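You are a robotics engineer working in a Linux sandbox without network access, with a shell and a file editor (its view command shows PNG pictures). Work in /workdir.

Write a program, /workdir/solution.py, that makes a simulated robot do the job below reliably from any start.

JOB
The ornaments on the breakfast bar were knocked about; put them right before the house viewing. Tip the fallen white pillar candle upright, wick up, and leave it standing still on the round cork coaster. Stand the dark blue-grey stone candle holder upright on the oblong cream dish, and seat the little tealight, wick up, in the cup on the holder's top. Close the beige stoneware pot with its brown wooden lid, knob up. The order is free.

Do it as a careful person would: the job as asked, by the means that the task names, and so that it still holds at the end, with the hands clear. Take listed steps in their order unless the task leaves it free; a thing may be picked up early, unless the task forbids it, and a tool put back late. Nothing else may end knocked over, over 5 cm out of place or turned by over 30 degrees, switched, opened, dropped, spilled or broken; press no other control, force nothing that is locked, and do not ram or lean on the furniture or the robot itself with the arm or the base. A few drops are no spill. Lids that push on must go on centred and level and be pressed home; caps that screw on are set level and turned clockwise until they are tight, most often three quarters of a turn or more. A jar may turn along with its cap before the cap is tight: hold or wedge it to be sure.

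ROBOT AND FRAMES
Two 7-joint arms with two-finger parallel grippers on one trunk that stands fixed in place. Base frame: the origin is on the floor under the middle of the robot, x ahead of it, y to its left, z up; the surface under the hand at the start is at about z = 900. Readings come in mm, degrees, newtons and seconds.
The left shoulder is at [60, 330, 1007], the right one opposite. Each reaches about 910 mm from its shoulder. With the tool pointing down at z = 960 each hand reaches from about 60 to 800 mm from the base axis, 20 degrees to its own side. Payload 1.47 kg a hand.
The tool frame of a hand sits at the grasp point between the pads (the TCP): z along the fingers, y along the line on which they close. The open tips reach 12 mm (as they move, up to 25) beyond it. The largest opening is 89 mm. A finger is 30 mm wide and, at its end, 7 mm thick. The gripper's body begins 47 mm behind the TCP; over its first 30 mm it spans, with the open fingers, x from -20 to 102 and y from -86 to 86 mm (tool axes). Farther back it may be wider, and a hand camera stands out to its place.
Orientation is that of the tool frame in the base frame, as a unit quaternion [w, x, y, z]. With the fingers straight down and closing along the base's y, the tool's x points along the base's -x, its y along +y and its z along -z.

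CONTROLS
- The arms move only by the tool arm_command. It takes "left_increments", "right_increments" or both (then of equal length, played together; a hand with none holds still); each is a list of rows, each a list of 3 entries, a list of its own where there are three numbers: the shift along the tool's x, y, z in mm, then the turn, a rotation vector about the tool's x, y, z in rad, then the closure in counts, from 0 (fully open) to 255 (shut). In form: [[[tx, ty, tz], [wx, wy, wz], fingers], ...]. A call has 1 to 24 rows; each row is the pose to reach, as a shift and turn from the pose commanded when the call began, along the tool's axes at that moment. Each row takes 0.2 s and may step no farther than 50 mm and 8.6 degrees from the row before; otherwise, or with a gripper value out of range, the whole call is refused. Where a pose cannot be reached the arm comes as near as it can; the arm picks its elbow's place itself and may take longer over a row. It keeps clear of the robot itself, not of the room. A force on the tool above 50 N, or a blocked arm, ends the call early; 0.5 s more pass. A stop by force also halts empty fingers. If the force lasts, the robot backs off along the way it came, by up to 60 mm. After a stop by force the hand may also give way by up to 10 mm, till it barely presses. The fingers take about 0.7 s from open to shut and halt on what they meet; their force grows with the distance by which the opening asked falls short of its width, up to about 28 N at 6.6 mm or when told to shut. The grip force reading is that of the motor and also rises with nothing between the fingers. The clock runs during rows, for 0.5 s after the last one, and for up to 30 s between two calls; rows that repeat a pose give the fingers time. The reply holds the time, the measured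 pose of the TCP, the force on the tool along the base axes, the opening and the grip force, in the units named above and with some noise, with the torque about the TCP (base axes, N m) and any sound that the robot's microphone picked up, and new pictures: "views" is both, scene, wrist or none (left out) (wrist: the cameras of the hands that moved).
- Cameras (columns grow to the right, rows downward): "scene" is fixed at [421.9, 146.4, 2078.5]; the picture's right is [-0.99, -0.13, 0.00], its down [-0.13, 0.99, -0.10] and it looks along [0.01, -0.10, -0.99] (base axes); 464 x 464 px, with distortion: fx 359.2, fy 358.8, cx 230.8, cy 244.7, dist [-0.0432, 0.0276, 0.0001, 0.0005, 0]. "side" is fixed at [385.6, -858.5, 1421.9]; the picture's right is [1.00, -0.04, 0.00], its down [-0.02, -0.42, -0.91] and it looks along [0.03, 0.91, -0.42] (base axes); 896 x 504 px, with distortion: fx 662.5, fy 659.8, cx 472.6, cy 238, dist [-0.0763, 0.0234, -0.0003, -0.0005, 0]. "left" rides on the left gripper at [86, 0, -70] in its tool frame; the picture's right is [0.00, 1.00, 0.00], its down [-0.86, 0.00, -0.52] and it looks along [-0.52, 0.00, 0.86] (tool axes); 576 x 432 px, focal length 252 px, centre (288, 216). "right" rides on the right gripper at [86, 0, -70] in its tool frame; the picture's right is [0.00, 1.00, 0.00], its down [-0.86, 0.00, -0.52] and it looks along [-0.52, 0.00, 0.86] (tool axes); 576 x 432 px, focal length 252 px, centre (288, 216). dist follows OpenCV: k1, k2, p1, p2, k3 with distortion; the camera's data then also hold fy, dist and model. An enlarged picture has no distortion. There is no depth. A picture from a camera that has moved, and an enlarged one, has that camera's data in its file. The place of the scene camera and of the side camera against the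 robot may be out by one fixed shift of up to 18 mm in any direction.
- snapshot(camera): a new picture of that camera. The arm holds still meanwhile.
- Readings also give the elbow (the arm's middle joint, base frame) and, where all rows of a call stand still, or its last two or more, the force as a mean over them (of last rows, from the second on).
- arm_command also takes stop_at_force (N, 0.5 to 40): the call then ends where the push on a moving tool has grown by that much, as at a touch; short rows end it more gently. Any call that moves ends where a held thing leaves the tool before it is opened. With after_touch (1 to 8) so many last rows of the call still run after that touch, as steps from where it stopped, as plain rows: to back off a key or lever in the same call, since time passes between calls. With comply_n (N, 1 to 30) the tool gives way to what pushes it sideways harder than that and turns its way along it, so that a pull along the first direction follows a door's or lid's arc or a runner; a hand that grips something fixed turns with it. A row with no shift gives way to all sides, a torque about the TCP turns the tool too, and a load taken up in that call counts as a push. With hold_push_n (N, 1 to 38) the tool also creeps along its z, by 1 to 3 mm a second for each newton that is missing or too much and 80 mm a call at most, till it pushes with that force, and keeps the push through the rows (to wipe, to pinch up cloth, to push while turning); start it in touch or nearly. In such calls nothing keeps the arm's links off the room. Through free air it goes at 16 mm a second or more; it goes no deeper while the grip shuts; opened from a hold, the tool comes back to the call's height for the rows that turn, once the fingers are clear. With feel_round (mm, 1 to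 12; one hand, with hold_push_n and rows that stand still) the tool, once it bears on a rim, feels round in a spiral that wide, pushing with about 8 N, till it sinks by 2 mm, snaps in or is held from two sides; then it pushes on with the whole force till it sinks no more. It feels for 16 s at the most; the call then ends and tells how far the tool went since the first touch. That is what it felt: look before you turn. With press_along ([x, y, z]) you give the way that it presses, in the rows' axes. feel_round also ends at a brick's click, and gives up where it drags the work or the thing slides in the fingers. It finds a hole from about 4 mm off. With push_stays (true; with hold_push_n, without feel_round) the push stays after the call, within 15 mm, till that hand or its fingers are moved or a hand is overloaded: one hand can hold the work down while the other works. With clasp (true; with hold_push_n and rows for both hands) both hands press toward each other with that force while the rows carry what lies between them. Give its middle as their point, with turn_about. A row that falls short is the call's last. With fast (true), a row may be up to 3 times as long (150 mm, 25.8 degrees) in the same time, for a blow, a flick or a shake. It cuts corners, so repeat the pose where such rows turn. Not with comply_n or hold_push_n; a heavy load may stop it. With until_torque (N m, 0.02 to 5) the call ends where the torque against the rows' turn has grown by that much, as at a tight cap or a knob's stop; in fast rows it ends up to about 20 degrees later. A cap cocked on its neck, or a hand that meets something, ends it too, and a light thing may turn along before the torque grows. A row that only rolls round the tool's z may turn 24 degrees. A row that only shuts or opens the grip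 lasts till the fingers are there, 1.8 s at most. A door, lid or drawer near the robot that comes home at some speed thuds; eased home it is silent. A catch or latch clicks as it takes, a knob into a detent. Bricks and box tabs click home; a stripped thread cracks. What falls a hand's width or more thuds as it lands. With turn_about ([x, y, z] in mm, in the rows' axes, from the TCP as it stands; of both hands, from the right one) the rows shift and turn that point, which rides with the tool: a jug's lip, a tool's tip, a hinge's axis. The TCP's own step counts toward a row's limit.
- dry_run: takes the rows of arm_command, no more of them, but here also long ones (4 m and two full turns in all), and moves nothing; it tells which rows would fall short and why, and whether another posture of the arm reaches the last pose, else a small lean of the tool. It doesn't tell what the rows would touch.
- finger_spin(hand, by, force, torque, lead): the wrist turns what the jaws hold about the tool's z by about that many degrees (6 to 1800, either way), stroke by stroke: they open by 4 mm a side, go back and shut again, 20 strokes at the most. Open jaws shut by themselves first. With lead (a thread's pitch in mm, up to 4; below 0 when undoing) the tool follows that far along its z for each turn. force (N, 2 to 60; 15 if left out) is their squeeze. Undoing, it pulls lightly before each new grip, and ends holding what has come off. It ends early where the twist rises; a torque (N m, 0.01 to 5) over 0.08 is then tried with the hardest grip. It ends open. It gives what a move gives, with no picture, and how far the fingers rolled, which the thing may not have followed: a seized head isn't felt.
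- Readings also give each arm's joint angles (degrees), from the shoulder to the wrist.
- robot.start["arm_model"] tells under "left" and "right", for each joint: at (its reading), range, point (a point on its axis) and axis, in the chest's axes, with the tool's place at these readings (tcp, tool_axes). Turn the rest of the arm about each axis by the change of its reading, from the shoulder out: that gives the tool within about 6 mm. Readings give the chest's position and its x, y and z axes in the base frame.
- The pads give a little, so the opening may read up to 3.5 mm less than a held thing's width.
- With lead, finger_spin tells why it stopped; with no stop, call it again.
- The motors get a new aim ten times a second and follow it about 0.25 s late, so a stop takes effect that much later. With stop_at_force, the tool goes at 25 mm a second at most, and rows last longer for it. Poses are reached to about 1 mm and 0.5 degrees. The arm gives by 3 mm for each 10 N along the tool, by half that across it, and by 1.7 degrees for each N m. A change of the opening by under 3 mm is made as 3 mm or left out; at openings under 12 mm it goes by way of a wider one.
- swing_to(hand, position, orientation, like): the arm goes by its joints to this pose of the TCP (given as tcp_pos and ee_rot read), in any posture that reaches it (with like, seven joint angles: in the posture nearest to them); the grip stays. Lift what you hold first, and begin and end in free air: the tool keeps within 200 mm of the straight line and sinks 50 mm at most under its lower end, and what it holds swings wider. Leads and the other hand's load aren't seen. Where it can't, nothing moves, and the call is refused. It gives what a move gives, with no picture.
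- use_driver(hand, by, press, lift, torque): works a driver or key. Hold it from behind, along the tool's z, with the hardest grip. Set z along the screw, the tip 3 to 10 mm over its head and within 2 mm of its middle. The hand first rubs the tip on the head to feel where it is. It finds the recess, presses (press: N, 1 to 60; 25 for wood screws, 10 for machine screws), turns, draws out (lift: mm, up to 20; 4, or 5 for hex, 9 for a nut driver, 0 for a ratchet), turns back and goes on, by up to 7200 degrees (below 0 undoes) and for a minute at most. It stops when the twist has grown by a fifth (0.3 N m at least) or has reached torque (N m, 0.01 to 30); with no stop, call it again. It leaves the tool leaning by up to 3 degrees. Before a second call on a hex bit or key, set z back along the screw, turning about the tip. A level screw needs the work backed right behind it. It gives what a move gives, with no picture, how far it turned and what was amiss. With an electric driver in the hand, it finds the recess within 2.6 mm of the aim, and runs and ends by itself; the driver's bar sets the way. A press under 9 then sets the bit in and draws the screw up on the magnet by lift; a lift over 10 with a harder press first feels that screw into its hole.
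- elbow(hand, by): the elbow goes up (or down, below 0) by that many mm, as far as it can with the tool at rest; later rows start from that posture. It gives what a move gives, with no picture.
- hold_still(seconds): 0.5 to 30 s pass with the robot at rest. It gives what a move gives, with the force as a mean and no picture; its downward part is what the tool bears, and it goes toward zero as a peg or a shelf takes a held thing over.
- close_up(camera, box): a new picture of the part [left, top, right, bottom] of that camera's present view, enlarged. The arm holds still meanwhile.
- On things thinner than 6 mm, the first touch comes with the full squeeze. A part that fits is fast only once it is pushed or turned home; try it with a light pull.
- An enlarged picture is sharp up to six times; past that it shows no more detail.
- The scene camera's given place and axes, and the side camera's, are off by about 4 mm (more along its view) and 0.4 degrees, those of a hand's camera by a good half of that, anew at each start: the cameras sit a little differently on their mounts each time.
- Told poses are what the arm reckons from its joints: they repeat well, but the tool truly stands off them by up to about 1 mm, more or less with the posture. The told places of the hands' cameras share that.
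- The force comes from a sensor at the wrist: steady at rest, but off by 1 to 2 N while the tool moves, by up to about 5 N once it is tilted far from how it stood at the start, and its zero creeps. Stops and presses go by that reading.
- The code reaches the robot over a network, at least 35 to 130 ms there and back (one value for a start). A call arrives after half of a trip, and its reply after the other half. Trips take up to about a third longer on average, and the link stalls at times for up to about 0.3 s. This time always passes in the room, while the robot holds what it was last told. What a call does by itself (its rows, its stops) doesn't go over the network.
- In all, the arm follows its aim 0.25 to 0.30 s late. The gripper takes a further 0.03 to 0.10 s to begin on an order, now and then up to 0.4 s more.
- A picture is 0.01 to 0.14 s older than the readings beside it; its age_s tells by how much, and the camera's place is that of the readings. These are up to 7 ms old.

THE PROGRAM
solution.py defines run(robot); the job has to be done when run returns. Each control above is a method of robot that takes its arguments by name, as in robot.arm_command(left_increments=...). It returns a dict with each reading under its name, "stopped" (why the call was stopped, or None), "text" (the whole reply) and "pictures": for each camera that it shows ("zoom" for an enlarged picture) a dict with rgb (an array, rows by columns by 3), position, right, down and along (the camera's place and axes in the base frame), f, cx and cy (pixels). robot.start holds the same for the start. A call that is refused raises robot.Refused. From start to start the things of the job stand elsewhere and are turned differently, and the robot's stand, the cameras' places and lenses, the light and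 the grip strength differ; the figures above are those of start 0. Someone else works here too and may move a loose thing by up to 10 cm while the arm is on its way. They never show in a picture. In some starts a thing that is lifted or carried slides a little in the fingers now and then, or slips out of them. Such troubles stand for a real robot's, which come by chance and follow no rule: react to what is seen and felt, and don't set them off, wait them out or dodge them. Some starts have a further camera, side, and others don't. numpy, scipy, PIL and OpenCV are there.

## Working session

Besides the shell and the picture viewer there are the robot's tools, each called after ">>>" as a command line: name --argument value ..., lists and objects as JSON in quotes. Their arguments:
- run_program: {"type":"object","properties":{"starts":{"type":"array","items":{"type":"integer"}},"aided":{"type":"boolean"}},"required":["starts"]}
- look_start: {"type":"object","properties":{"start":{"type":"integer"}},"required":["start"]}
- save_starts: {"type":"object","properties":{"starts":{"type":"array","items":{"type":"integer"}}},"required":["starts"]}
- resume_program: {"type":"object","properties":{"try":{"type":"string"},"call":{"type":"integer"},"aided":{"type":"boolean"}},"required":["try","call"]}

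Start 0 reads:
t: 0.0
left_tcp_pos: [348.1, 180.3, 1241.7]
left_ee_rot: [0.001, 0.001, 1.0, -0.001]
left_force: [0.0, 0.0, 0.0]
left_torque: [0.0, 0.0, 0.0]
left_grip_width: 88.8
left_grasp_force: 0.1
left_joint angles: [70.4, -23.6, -27.7, 89.7, -11.5, 110.9, -139.5]
left_elbow: [58.2, 407.8, 1293.8]
right_tcp_pos: [372.5, -118.6, 1237.8]
right_ee_rot: [0.0, -0.001, 1.0, 0.0]
right_force: [0.0, 0.0, 0.0]
right_torque: [0.0, 0.0, 0.0]
right_grip_width: 88.8
right_grasp_force: 0.0
right_joint angles: [45.6, -10.3, -9.5, 82.0, -1.8, 108.2, -144.4]
right_elbow: [65.0, -336.9, 1304.9]
chest position: [0.2, 0.1, 1006.9]
chest axes: [[1.0, -0.0002, 0.0], [0.0002, 1.0, 0.0], [0.0, 0.0, 1.0]]
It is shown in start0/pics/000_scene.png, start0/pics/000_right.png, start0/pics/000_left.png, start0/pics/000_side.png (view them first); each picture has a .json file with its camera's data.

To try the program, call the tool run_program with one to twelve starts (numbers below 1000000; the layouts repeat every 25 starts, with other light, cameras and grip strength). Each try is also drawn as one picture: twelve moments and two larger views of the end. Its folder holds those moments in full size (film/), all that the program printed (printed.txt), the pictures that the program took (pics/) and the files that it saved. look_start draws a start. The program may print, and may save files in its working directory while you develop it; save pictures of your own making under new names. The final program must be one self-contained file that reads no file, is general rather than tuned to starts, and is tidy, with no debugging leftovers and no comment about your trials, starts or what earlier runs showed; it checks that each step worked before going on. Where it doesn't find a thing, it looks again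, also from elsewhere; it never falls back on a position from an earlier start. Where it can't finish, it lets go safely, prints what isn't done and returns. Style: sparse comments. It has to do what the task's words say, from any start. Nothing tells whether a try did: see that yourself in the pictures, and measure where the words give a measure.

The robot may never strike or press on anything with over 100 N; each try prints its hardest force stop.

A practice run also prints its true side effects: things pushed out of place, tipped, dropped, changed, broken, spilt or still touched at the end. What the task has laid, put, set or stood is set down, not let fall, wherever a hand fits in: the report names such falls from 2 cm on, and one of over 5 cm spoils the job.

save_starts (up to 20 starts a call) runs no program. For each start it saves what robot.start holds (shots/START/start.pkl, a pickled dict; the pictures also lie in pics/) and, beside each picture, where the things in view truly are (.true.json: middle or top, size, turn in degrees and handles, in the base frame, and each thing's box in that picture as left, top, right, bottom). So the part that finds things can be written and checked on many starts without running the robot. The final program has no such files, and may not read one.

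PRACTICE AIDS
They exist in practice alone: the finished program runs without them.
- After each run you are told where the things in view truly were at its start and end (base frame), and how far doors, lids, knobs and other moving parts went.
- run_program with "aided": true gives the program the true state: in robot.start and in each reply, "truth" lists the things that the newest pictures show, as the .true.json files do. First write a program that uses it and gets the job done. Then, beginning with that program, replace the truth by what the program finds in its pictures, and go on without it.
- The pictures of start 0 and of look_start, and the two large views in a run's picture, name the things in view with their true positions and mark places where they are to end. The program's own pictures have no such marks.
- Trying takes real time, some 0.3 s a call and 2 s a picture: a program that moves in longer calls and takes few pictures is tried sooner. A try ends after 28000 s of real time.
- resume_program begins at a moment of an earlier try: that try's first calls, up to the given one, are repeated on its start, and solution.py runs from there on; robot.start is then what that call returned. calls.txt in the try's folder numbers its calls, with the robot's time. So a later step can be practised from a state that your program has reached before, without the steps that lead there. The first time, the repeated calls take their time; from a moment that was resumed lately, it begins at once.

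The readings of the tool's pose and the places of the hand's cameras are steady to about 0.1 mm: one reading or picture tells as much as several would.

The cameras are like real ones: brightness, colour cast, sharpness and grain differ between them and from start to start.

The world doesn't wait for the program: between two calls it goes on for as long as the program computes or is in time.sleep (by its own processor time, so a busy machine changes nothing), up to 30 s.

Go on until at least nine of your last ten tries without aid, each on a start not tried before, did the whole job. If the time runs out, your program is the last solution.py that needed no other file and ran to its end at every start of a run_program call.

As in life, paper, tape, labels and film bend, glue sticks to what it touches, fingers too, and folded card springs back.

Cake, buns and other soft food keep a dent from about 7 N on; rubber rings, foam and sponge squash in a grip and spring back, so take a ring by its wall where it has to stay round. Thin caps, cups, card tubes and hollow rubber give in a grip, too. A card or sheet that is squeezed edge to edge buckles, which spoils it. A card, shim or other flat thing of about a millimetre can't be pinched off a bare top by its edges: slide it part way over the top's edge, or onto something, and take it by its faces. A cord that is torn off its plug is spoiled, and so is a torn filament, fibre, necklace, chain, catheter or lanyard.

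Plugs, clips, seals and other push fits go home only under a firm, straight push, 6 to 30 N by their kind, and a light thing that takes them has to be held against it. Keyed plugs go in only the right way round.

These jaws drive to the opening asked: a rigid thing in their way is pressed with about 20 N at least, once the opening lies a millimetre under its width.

```bash
cd /workdir; ls -laR . | head -50; for f in start0/pics/*.json; do echo $f; cat $f; echo; done; nproc; python3 -c "import cv2, scipy, numpy; print(cv2.__version__, scipy.__version__, numpy.__version__)"
```

```text
.:
total 16
drwxr-xr-x  4 agent agent 4096 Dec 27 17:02 .
drwxr-xr-x 22 root  root  4096 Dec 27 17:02 ..
drwxr-xr-x  2 agent agent 4096 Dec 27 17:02 pics
drwxr-xr-x  3 agent agent 4096 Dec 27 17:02 start0

./pics:
total 8
drwxr-xr-x 2 agent agent 4096 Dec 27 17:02 .
drwxr-xr-x 4 agent agent 4096 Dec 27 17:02 ..

./start0:
total 12
drwxr-xr-x 3 agent agent 4096 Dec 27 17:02 .
drwxr-xr-x 4 agent agent 4096 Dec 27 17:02 ..
drwxr-xr-x 2 agent agent 4096 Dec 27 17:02 pics

./start0/pics:
total 1524
drwxr-xr-x 2 agent agent   4096 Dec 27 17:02 .
drwxr-xr-x 3 agent agent   4096 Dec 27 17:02 ..
-rw-r--r-- 1 agent agent    195 Jan  1  1970 000_left.json
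-rw-r--r-- 1 agent agent 391921 Jan  1  1970 000_left.png
-rw-r--r-- 1 agent agent    191 Jan  1  1970 000_right.json
-rw-r--r-- 1 agent agent 295909 Jan  1  1970 000_right.png
-rw-r--r-- 1 agent agent    274 Jan  1  1970 000_scene.json
-rw-r--r-- 1 agent agent 293787 Jan  1  1970 000_scene.png
-rw-r--r-- 1 agent agent    276 Jan  1  1970 000_side.json
-rw-r--r-- 1 agent agent 546110 Jan  1  1970 000_side.png
start0/pics/000_left.json
{"position": [261.1, 180.8, 1312.1], "right": [0.0026, 1.0, -0.0033], "down": [0.8546, -0.0005, 0.5193], "along": [0.5193, -0.0042, -0.8546], "f": 252.1, "cx": 288.0, "cy": 216.0, "age_s": 0.026}
start0/pics/000_right.json
{"position": [286.0, -119.1, 1309.0], "right": [-0.0, 1.0, -0.002], "down": [0.8556, 0.001, 0.5177], "along": [0.5177, -0.0018, -0.8556], "f": 252.1, "cx": 288.0, "cy": 216.0, "age_s": 0.032}
start0/pics/000_scene.json
{"position": [421.9, 146.4, 2078.5], "right": [-0.9916, -0.1293, 0.0], "down": [-0.1286, 0.9862, -0.1039], "along": [0.0134, -0.103, -0.9946], "f": 359.2, "cx": 230.8, "cy": 244.7, "fy": 358.8, "dist": [-0.0432, 0.0276, 0.0001, 0.0005, 0], "model": "radial", "age_s": 0.017}
start0/pics/000_side.json
{"position": [385.6, -858.5, 1421.9], "right": [0.9993, -0.0368, 0.0], "down": [-0.0154, -0.4173, -0.9086], "along": [0.0334, 0.908, -0.4176], "f": 662.5, "cx": 472.6, "cy": 238.0, "fy": 659.8, "dist": [-0.0763, 0.0234, -0.0003, -0.0005, 0], "model": "radial", "age_s": 0.026}
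2
4.12.0 1.16.1 2.3.5
```

View /workdir/start0/pics/000_scene.png

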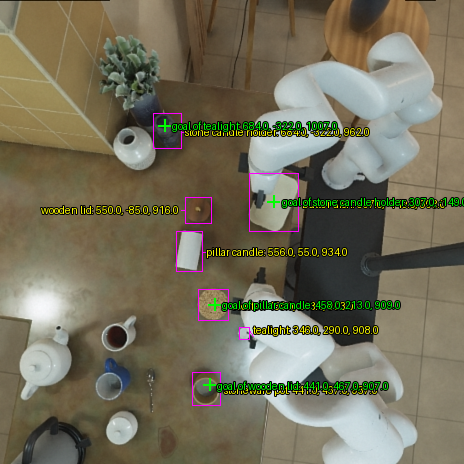

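View /workdir/start0/pics/000_right.png

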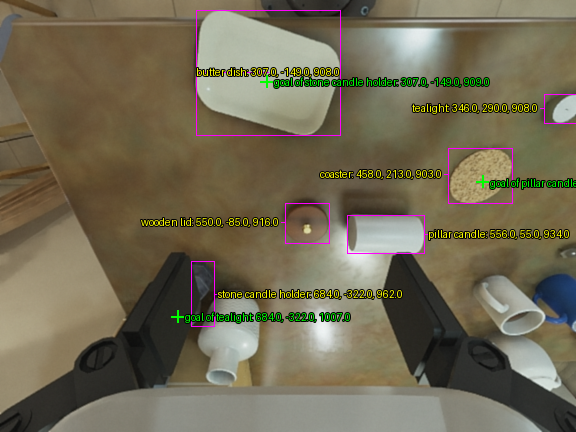

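View /workdir/start0/pics/000_left.png

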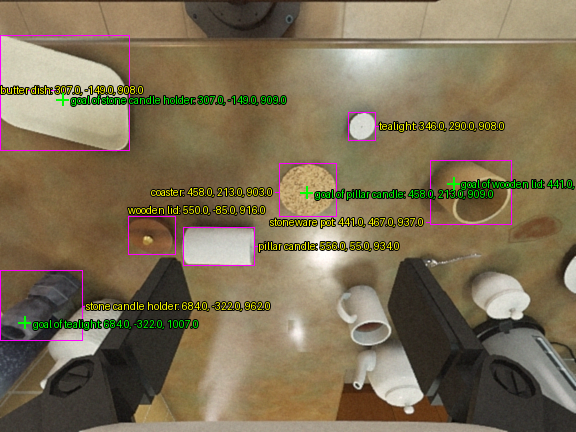

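View /workdir/start0/pics/000_side.png

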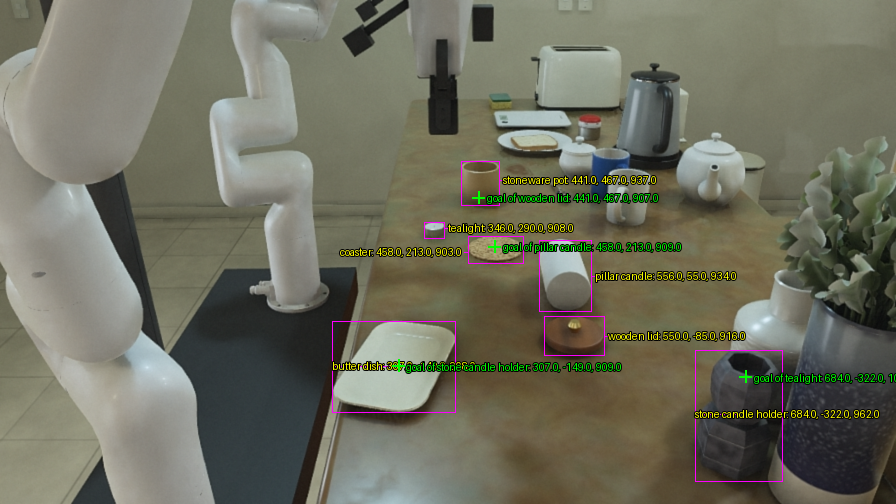

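>>> save_starts --starts '[0,1,2,3,4,5,6,7,8,9,10,11,12,13,14,15,16,17,18,19]'

```text
shots/0: start.pkl, pics/000_scene.true.json, pics/000_right.true.json, pics/000_left.true.json, pics/000_side.true.json
shots/1: start.pkl, pics/000_scene.true.json, pics/000_right.true.json, pics/000_left.true.json, pics/000_side.true.json
shots/2: start.pkl, pics/000_scene.true.json, pics/000_right.true.json, pics/000_left.true.json, pics/000_side.true.json
shots/3: start.pkl, pics/000_scene.true.json, pics/000_right.true.json, pics/000_left.true.json, pics/000_side.true.json
shots/4: start.pkl, pics/000_scene.true.json, pics/000_right.true.json, pics/000_left.true.json, pics/000_side.true.json
shots/5: start.pkl, pics/000_scene.true.json, pics/000_right.true.json, pics/000_left.true.json, pics/000_side.true.json
shots/6: start.pkl, pics/000_scene.true.json, pics/000_right.true.json, pics/000_left.true.json, pics/000_side.true.json
shots/7: start.pkl, pics/000_scene.true.json, pics/000_right.true.json, pics/000_left.true.json, pics/000_side.true.json
shots/8: start.pkl, pics/000_scene.true.json, pics/000_right.true.json, pics/000_left.true.json, pics/000_side.true.json
shots/9: start.pkl, pics/000_scene.true.json, pics/000_right.true.json, pics/000_left.true.json, pics/000_side.true.json
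shots/10: start.pkl, pics/000_scene.true.json, pics/000_right.true.json, pics/000_left.true.json, pics/000_side.true.json
shots/11: start.pkl, pics/000_scene.true.json, pics/000_right.true.json, pics/000_left.true.json, pics/000_side.true.json
shots/12: start.pkl, pics/000_scene.true.json, pics/000_right.true.json, pics/000_left.true.json, pics/000_side.true.json
shots/13: start.pkl, pics/000_scene.true.json, pics/000_right.true.json, pics/000_left.true.json, pics/000_side.true.json
shots/14: start.pkl, pics/000_scene.true.json, pics/000_right.true.json, pics/000_left.true.json, pics/000_side.true.json
shots/15: start.pkl, pics/000_scene.true.json, pics/000_right.true.json, pics/000_left.true.json, pics/000_side.true.json
shots/16: start.pkl, pics/000_scene.true.json, pics/000_right.true.json, pics/000_left.true.json, pics/000_side.true.json
shots/17: start.pkl, pics/000_scene.true.json, pics/000_right.true.json, pics/000_left.true.json, pics/000_side.true.json
shots/18: start.pkl, pics/000_scene.true.json, pics/000_right.true.json, pics/000_left.true.json, pics/000_side.true.json
shots/19: start.pkl, pics/000_scene.true.json, pics/000_right.true.json, pics/000_left.true.json, pics/000_side.true.json
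```

>>> save_starts --starts '[20,21,22,23,24,25,26,27,28,29,30,31,32,33,34,35,36,37,38,39]'

```text
shots/20: start.pkl, pics/000_scene.true.json, pics/000_right.true.json, pics/000_left.true.json, pics/000_side.true.json
shots/21: start.pkl, pics/000_scene.true.json, pics/000_right.true.json, pics/000_left.true.json, pics/000_side.true.json
shots/22: start.pkl, pics/000_scene.true.json, pics/000_right.true.json, pics/000_left.true.json, pics/000_side.true.json
shots/23: start.pkl, pics/000_scene.true.json, pics/000_right.true.json, pics/000_left.true.json, pics/000_side.true.json
shots/24: start.pkl, pics/000_scene.true.json, pics/000_right.true.json, pics/000_left.true.json, pics/000_side.true.json
shots/25: start.pkl, pics/000_scene.true.json, pics/000_right.true.json, pics/000_left.true.json, pics/000_side.true.json
shots/26: start.pkl, pics/000_scene.true.json, pics/000_right.true.json, pics/000_left.true.json, pics/000_side.true.json
shots/27: start.pkl, pics/000_scene.true.json, pics/000_right.true.json, pics/000_left.true.json, pics/000_side.true.json
shots/28: start.pkl, pics/000_scene.true.json, pics/000_right.true.json, pics/000_left.true.json, pics/000_side.true.json
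shots/29: start.pkl, pics/000_scene.true.json, pics/000_right.true.json, pics/000_left.true.json, pics/000_side.true.json
shots/30: start.pkl, pics/000_scene.true.json, pics/000_right.true.json, pics/000_left.true.json, pics/000_side.true.json
shots/31: start.pkl, pics/000_scene.true.json, pics/000_right.true.json, pics/000_left.true.json, pics/000_side.true.json
shots/32: start.pkl, pics/000_scene.true.json, pics/000_right.true.json, pics/000_left.true.json, pics/000_side.true.json
shots/33: start.pkl, pics/000_scene.true.json, pics/000_right.true.json, pics/000_left.true.json, pics/000_side.true.json
shots/34: start.pkl, pics/000_scene.true.json, pics/000_right.true.json, pics/000_left.true.json, pics/000_side.true.json
shots/35: start.pkl, pics/000_scene.true.json, pics/000_right.true.json, pics/000_left.true.json, pics/000_side.true.json
shots/36: start.pkl, pics/000_scene.true.json, pics/000_right.true.json, pics/000_left.true.json, pics/000_side.true.json
shots/37: start.pkl, pics/000_scene.true.json, pics/000_right.true.json, pics/000_left.true.json, pics/000_side.true.json
shots/38: start.pkl, pics/000_scene.true.json, pics/000_right.true.json, pics/000_left.true.json, pics/000_side.true.json
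shots/39: start.pkl, pics/000_scene.true.json, pics/000_right.true.json, pics/000_left.true.json, pics/000_side.true.json
```

```bash
cd /workdir; ls -R shots/0; cat shots/0/pics/000_scene.true.json; echo; python3 -c "
import pickle, numpy as np
s=pickle.load(open('shots/0/start.pkl','rb'))
for k,v in s.items():
    if k=='pictures':
        for c,p in v.items(): print(c,{a:(b.shape if a=='rgb' else b) for a,b in p.items()})
    else: print(k,':',v)
"
```

```text
shots/0:
pics
start.pkl

shots/0/pics:
000_left.json
000_left.png
000_left.true.json
000_right.json
000_right.png
000_right.true.json
000_scene.json
000_scene.png
000_scene.true.json
000_side.json
000_side.png
000_side.true.json
{"time_s": 0.0, "things": [{"name": "pillar candle", "centre": [556.0, 55.0, 934.0], "size": [68.0, 68.0, 119.0], "yaw": -2.0, "tilt": 90, "foot_top_z": [894.0, 974.0], "box": [176, 231, 202, 271]}, {"name": "coaster", "centre": [458.0, 213.0, 903.0], "size": [100.0, 100.0, 6.0], "yaw": 170.0, "tilt": 0, "foot_top_z": [900.0, 906.0], "box": [198, 289, 228, 320]}, {"name": "stone candle holder", "centre": [684.0, -322.0, 962.0], "size": [68.0, 77.0, 124.0], "yaw": -68.0, "tilt": 0, "foot_top_z": [900.0, 1024.0], "box": [153, 113, 181, 148]}, {"name": "butter dish", "centre": [307.0, -149.0, 908.0], "size": [190.0, 120.0, 16.0], "yaw": 74.0, "tilt": 0, "foot_top_z": [900.0, 916.0], "box": [249, 173, 298, 231]}, {"name": "tealight", "centre": [346.0, 290.0, 908.0], "size": [38.0, 38.0, 17.0], "yaw": -75.0, "tilt": 0, "foot_top_z": [900.0, 917.0], "box": [239, 327, 249, 339]}, {"name": "candle holder cup", "top": [684.0, -322.0, 1007.0], "size": [42.0, 42.0], "yaw": -90.0}, {"name": "wooden lid", "centre": [550.0, -85.0, 916.0], "size": [84.0, 84.0, 32.0], "yaw": -89.0, "tilt": 0, "foot_top_z":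 [900.0, 932.0], "box": [185, 197, 211, 223]}, {"name": "stoneware pot", "centre": [441.0, 467.0, 937.0], "size": [80.0, 80.0, 75.0], "yaw": -152.0, "tilt": 0, "foot_top_z": [900.0, 975.0], "box": [192, 372, 220, 405]}]}
stopped : None
text : t: 0.0
left_tcp_pos: [348.1, 180.3, 1241.7]
left_ee_rot: [0.001, 0.001, 1.0, -0.001]
left_force: [0.0, 0.0, 0.0]
left_torque: [0.0, 0.0, 0.0]
left_grip_width: 88.8
left_grasp_force: 0.1
left_joint angles: [70.4, -23.6, -27.7, 89.7, -11.5, 110.9, -139.5]
left_elbow: [58.2, 407.8, 1293.8]
right_tcp_pos: [372.5, -118.6, 1237.8]
right_ee_rot: [0.0, -0.001, 1.0, 0.0]
right_force: [0.0, 0.0, 0.0]
right_torque: [0.0, 0.0, 0.0]
right_grip_width: 88.8
right_grasp_force: 0.0
right_joint angles: [45.6, -10.3, -9.5, 82.0, -1.8, 108.2, -144.4]
right_elbow: [65.0, -336.9, 1304.9]
chest position: [0.2, 0.1, 1006.9]
chest axes: [[1.0, -0.0002, 0.0], [0.0002, 1.0, 0.0], [0.0, 0.0, 1.0]]
t : 0.0
left_tcp_pos : [348.1, 180.3, 1241.7]
left_ee_rot : [0.001, 0.001, 1.0, -0.001]
left_force : [0.0, 0.0, 0.0]
left_torque : [0.0, 0.0, 0.0]
left_grip_width : 88.8
left_grasp_force : 0.1
left_joint angles : [70.4, -23.6, -27.7, 89.7, -11.5, 110.9, -139.5]
left_elbow : [58.2, 407.8, 1293.8]
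right_tcp_pos : [372.5, -118.6, 1237.8]
right_ee_rot : [0.0, -0.001, 1.0, 0.0]
right_force : [0.0, 0.0, 0.0]
right_torque : [0.0, 0.0, 0.0]
right_grip_width : 88.8
right_grasp_force : 0.0
right_joint angles : [45.6, -10.3, -9.5, 82.0, -1.8, 108.2, -144.4]
right_elbow : [65.0, -336.9, 1304.9]
chest position : [0.2, 0.1, 1006.9]
chest axes : [[1.0, -0.0002, 0.0], [0.0002, 1.0, 0.0], [0.0, 0.0, 1.0]]
scene {'position': array([ 421.9,  146.4, 2078.5]), 'right': array([-0.9916, -0.1293,  0.    ]), 'down': array([-0.1286,  0.9862, -0.1039]), 'along': array([ 0.0134, -0.103 , -0.9946]), 'f': 359.2, 'cx': 230.8, 'cy': 244.7, 'fy': 358.8, 'dist': array([-0.0432,  0.0276,  0.0001,  0.0005,  0.    ]), 'model': 'radial', 'age_s': 0.017, 'rgb': (464, 464, 3)}
right {'position': array([ 286. , -119.1, 1309. ]), 'right': array([-0.   ,  1.   , -0.002]), 'down': array([0.8556, 0.001 , 0.5177]), 'along': array([ 0.5177, -0.0018, -0.8556]), 'f': 252.1, 'cx': 288.0, 'cy': 216.0, 'age_s': 0.032, 'rgb': (432, 576, 3)}
left {'position': array([ 261.1,  180.8, 1312.1]), 'right': array([ 0.0026,  1.    , -0.0033]), 'down': array([ 8.546e-01, -5.000e-04,  5.193e-01]), 'along': array([ 0.5193, -0.0042, -0.8546]), 'f': 252.1, 'cx': 288.0, 'cy': 216.0, 'age_s': 0.026, 'rgb': (432, 576, 3)}
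side {'position': array([ 385.6, -858.5, 1421.9]), 'right': array([ 0.9993, -0.0368,  0.    ]), 'down': array([-0.0154, -0.4173, -0.9086]), 'along': array([ 0.0334,  0.908 , -0.4176]), 'f': 662.5, 'cx': 472.6, 'cy': 238.0, 'fy': 659.8, 'dist': array([-0.0763,  0.0234, -0.0003, -0.0005,  0.    ]), 'model': 'radial', 'age_s': 0.026, 'rgb': (504, 896, 3)}
arm_model : {'left': {'at': [70.42, -23.58, -27.66, 89.68, -11.48, 110.94, -139.49], 'range': [[-175.0, 175.0], [-116.0, 118.0], [-175.0, 175.0], [-3.0, 181.0], [-175.0, 175.0], [-95.0, 178.0], [-175.0, 175.0]], 'point': [[60.0, 330.0, 0.0], [60.0, 330.0, 0.0], [20.7, 440.4, 268.5], [58.0, 408.5, 287.1], [290.0, 230.0, 481.1], [290.0, 230.0, 481.1], [347.9, 180.4, 384.3]], 'axis': [[0.0, 0.0, -1.0], [0.9422, 0.3351, 0.0], [0.134, -0.3769, -0.9165], [0.6919, 0.6977, -0.1857], [-0.7087, 0.6071, -0.3594], [0.6506, 0.7595, 0.0], [-0.0016, 0.0013, 1.0]], 'slides': [False, False, False, False, False, False, False], 'tcp': [348.1, 180.2, 234.5], 'tool_axes': [[-1.0, 0.0013, -0.0016], [0.0013, 1.0, -0.0013], [0.0016, -0.0013, -1.0]]}, 'right': {'at': [45.62, -10.3, -9.47, 82.0, -1.77, 108.18, -144.35], 'range': [[-175.0, 175.0], [-116.0, 118.0], [-175.0, 175.0], [-3.0, 181.0], [-175.0, 175.0], [-95.0, 178.0], [-175.0, 175.0]], 'point': [[60.0, -330.0, 0.0], [60.0, -330.0, 0.0], [23.3, -367.5, 288.3], [65.2, -337.1, 297.5], [311.1, -163.0, 477.9], [311.1, -163.0, 477.9], [372.7, -118.6, 380.8]], 'axis': [[0.0, 0.0, 1.0], [-0.7147, 0.6994, 0.0], [-0.1251, -0.1278, 0.9839], [-0.5918, 0.8055, 0.0294], [0.7712, 0.5552, 0.3116], [-0.5843, 0.8116, 0.0], [-0.0004, -0.0002, -1.0]], 'slides': [False, False, False, False, False, False, False], 'tcp': [372.7, -118.6, 231.0], 'tool_axes': [[-1.0, -0.0019, 0.0004], [-0.0019, 1.0, -0.0002], [-0.0004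, -0.0002, -1.0]]}}
```

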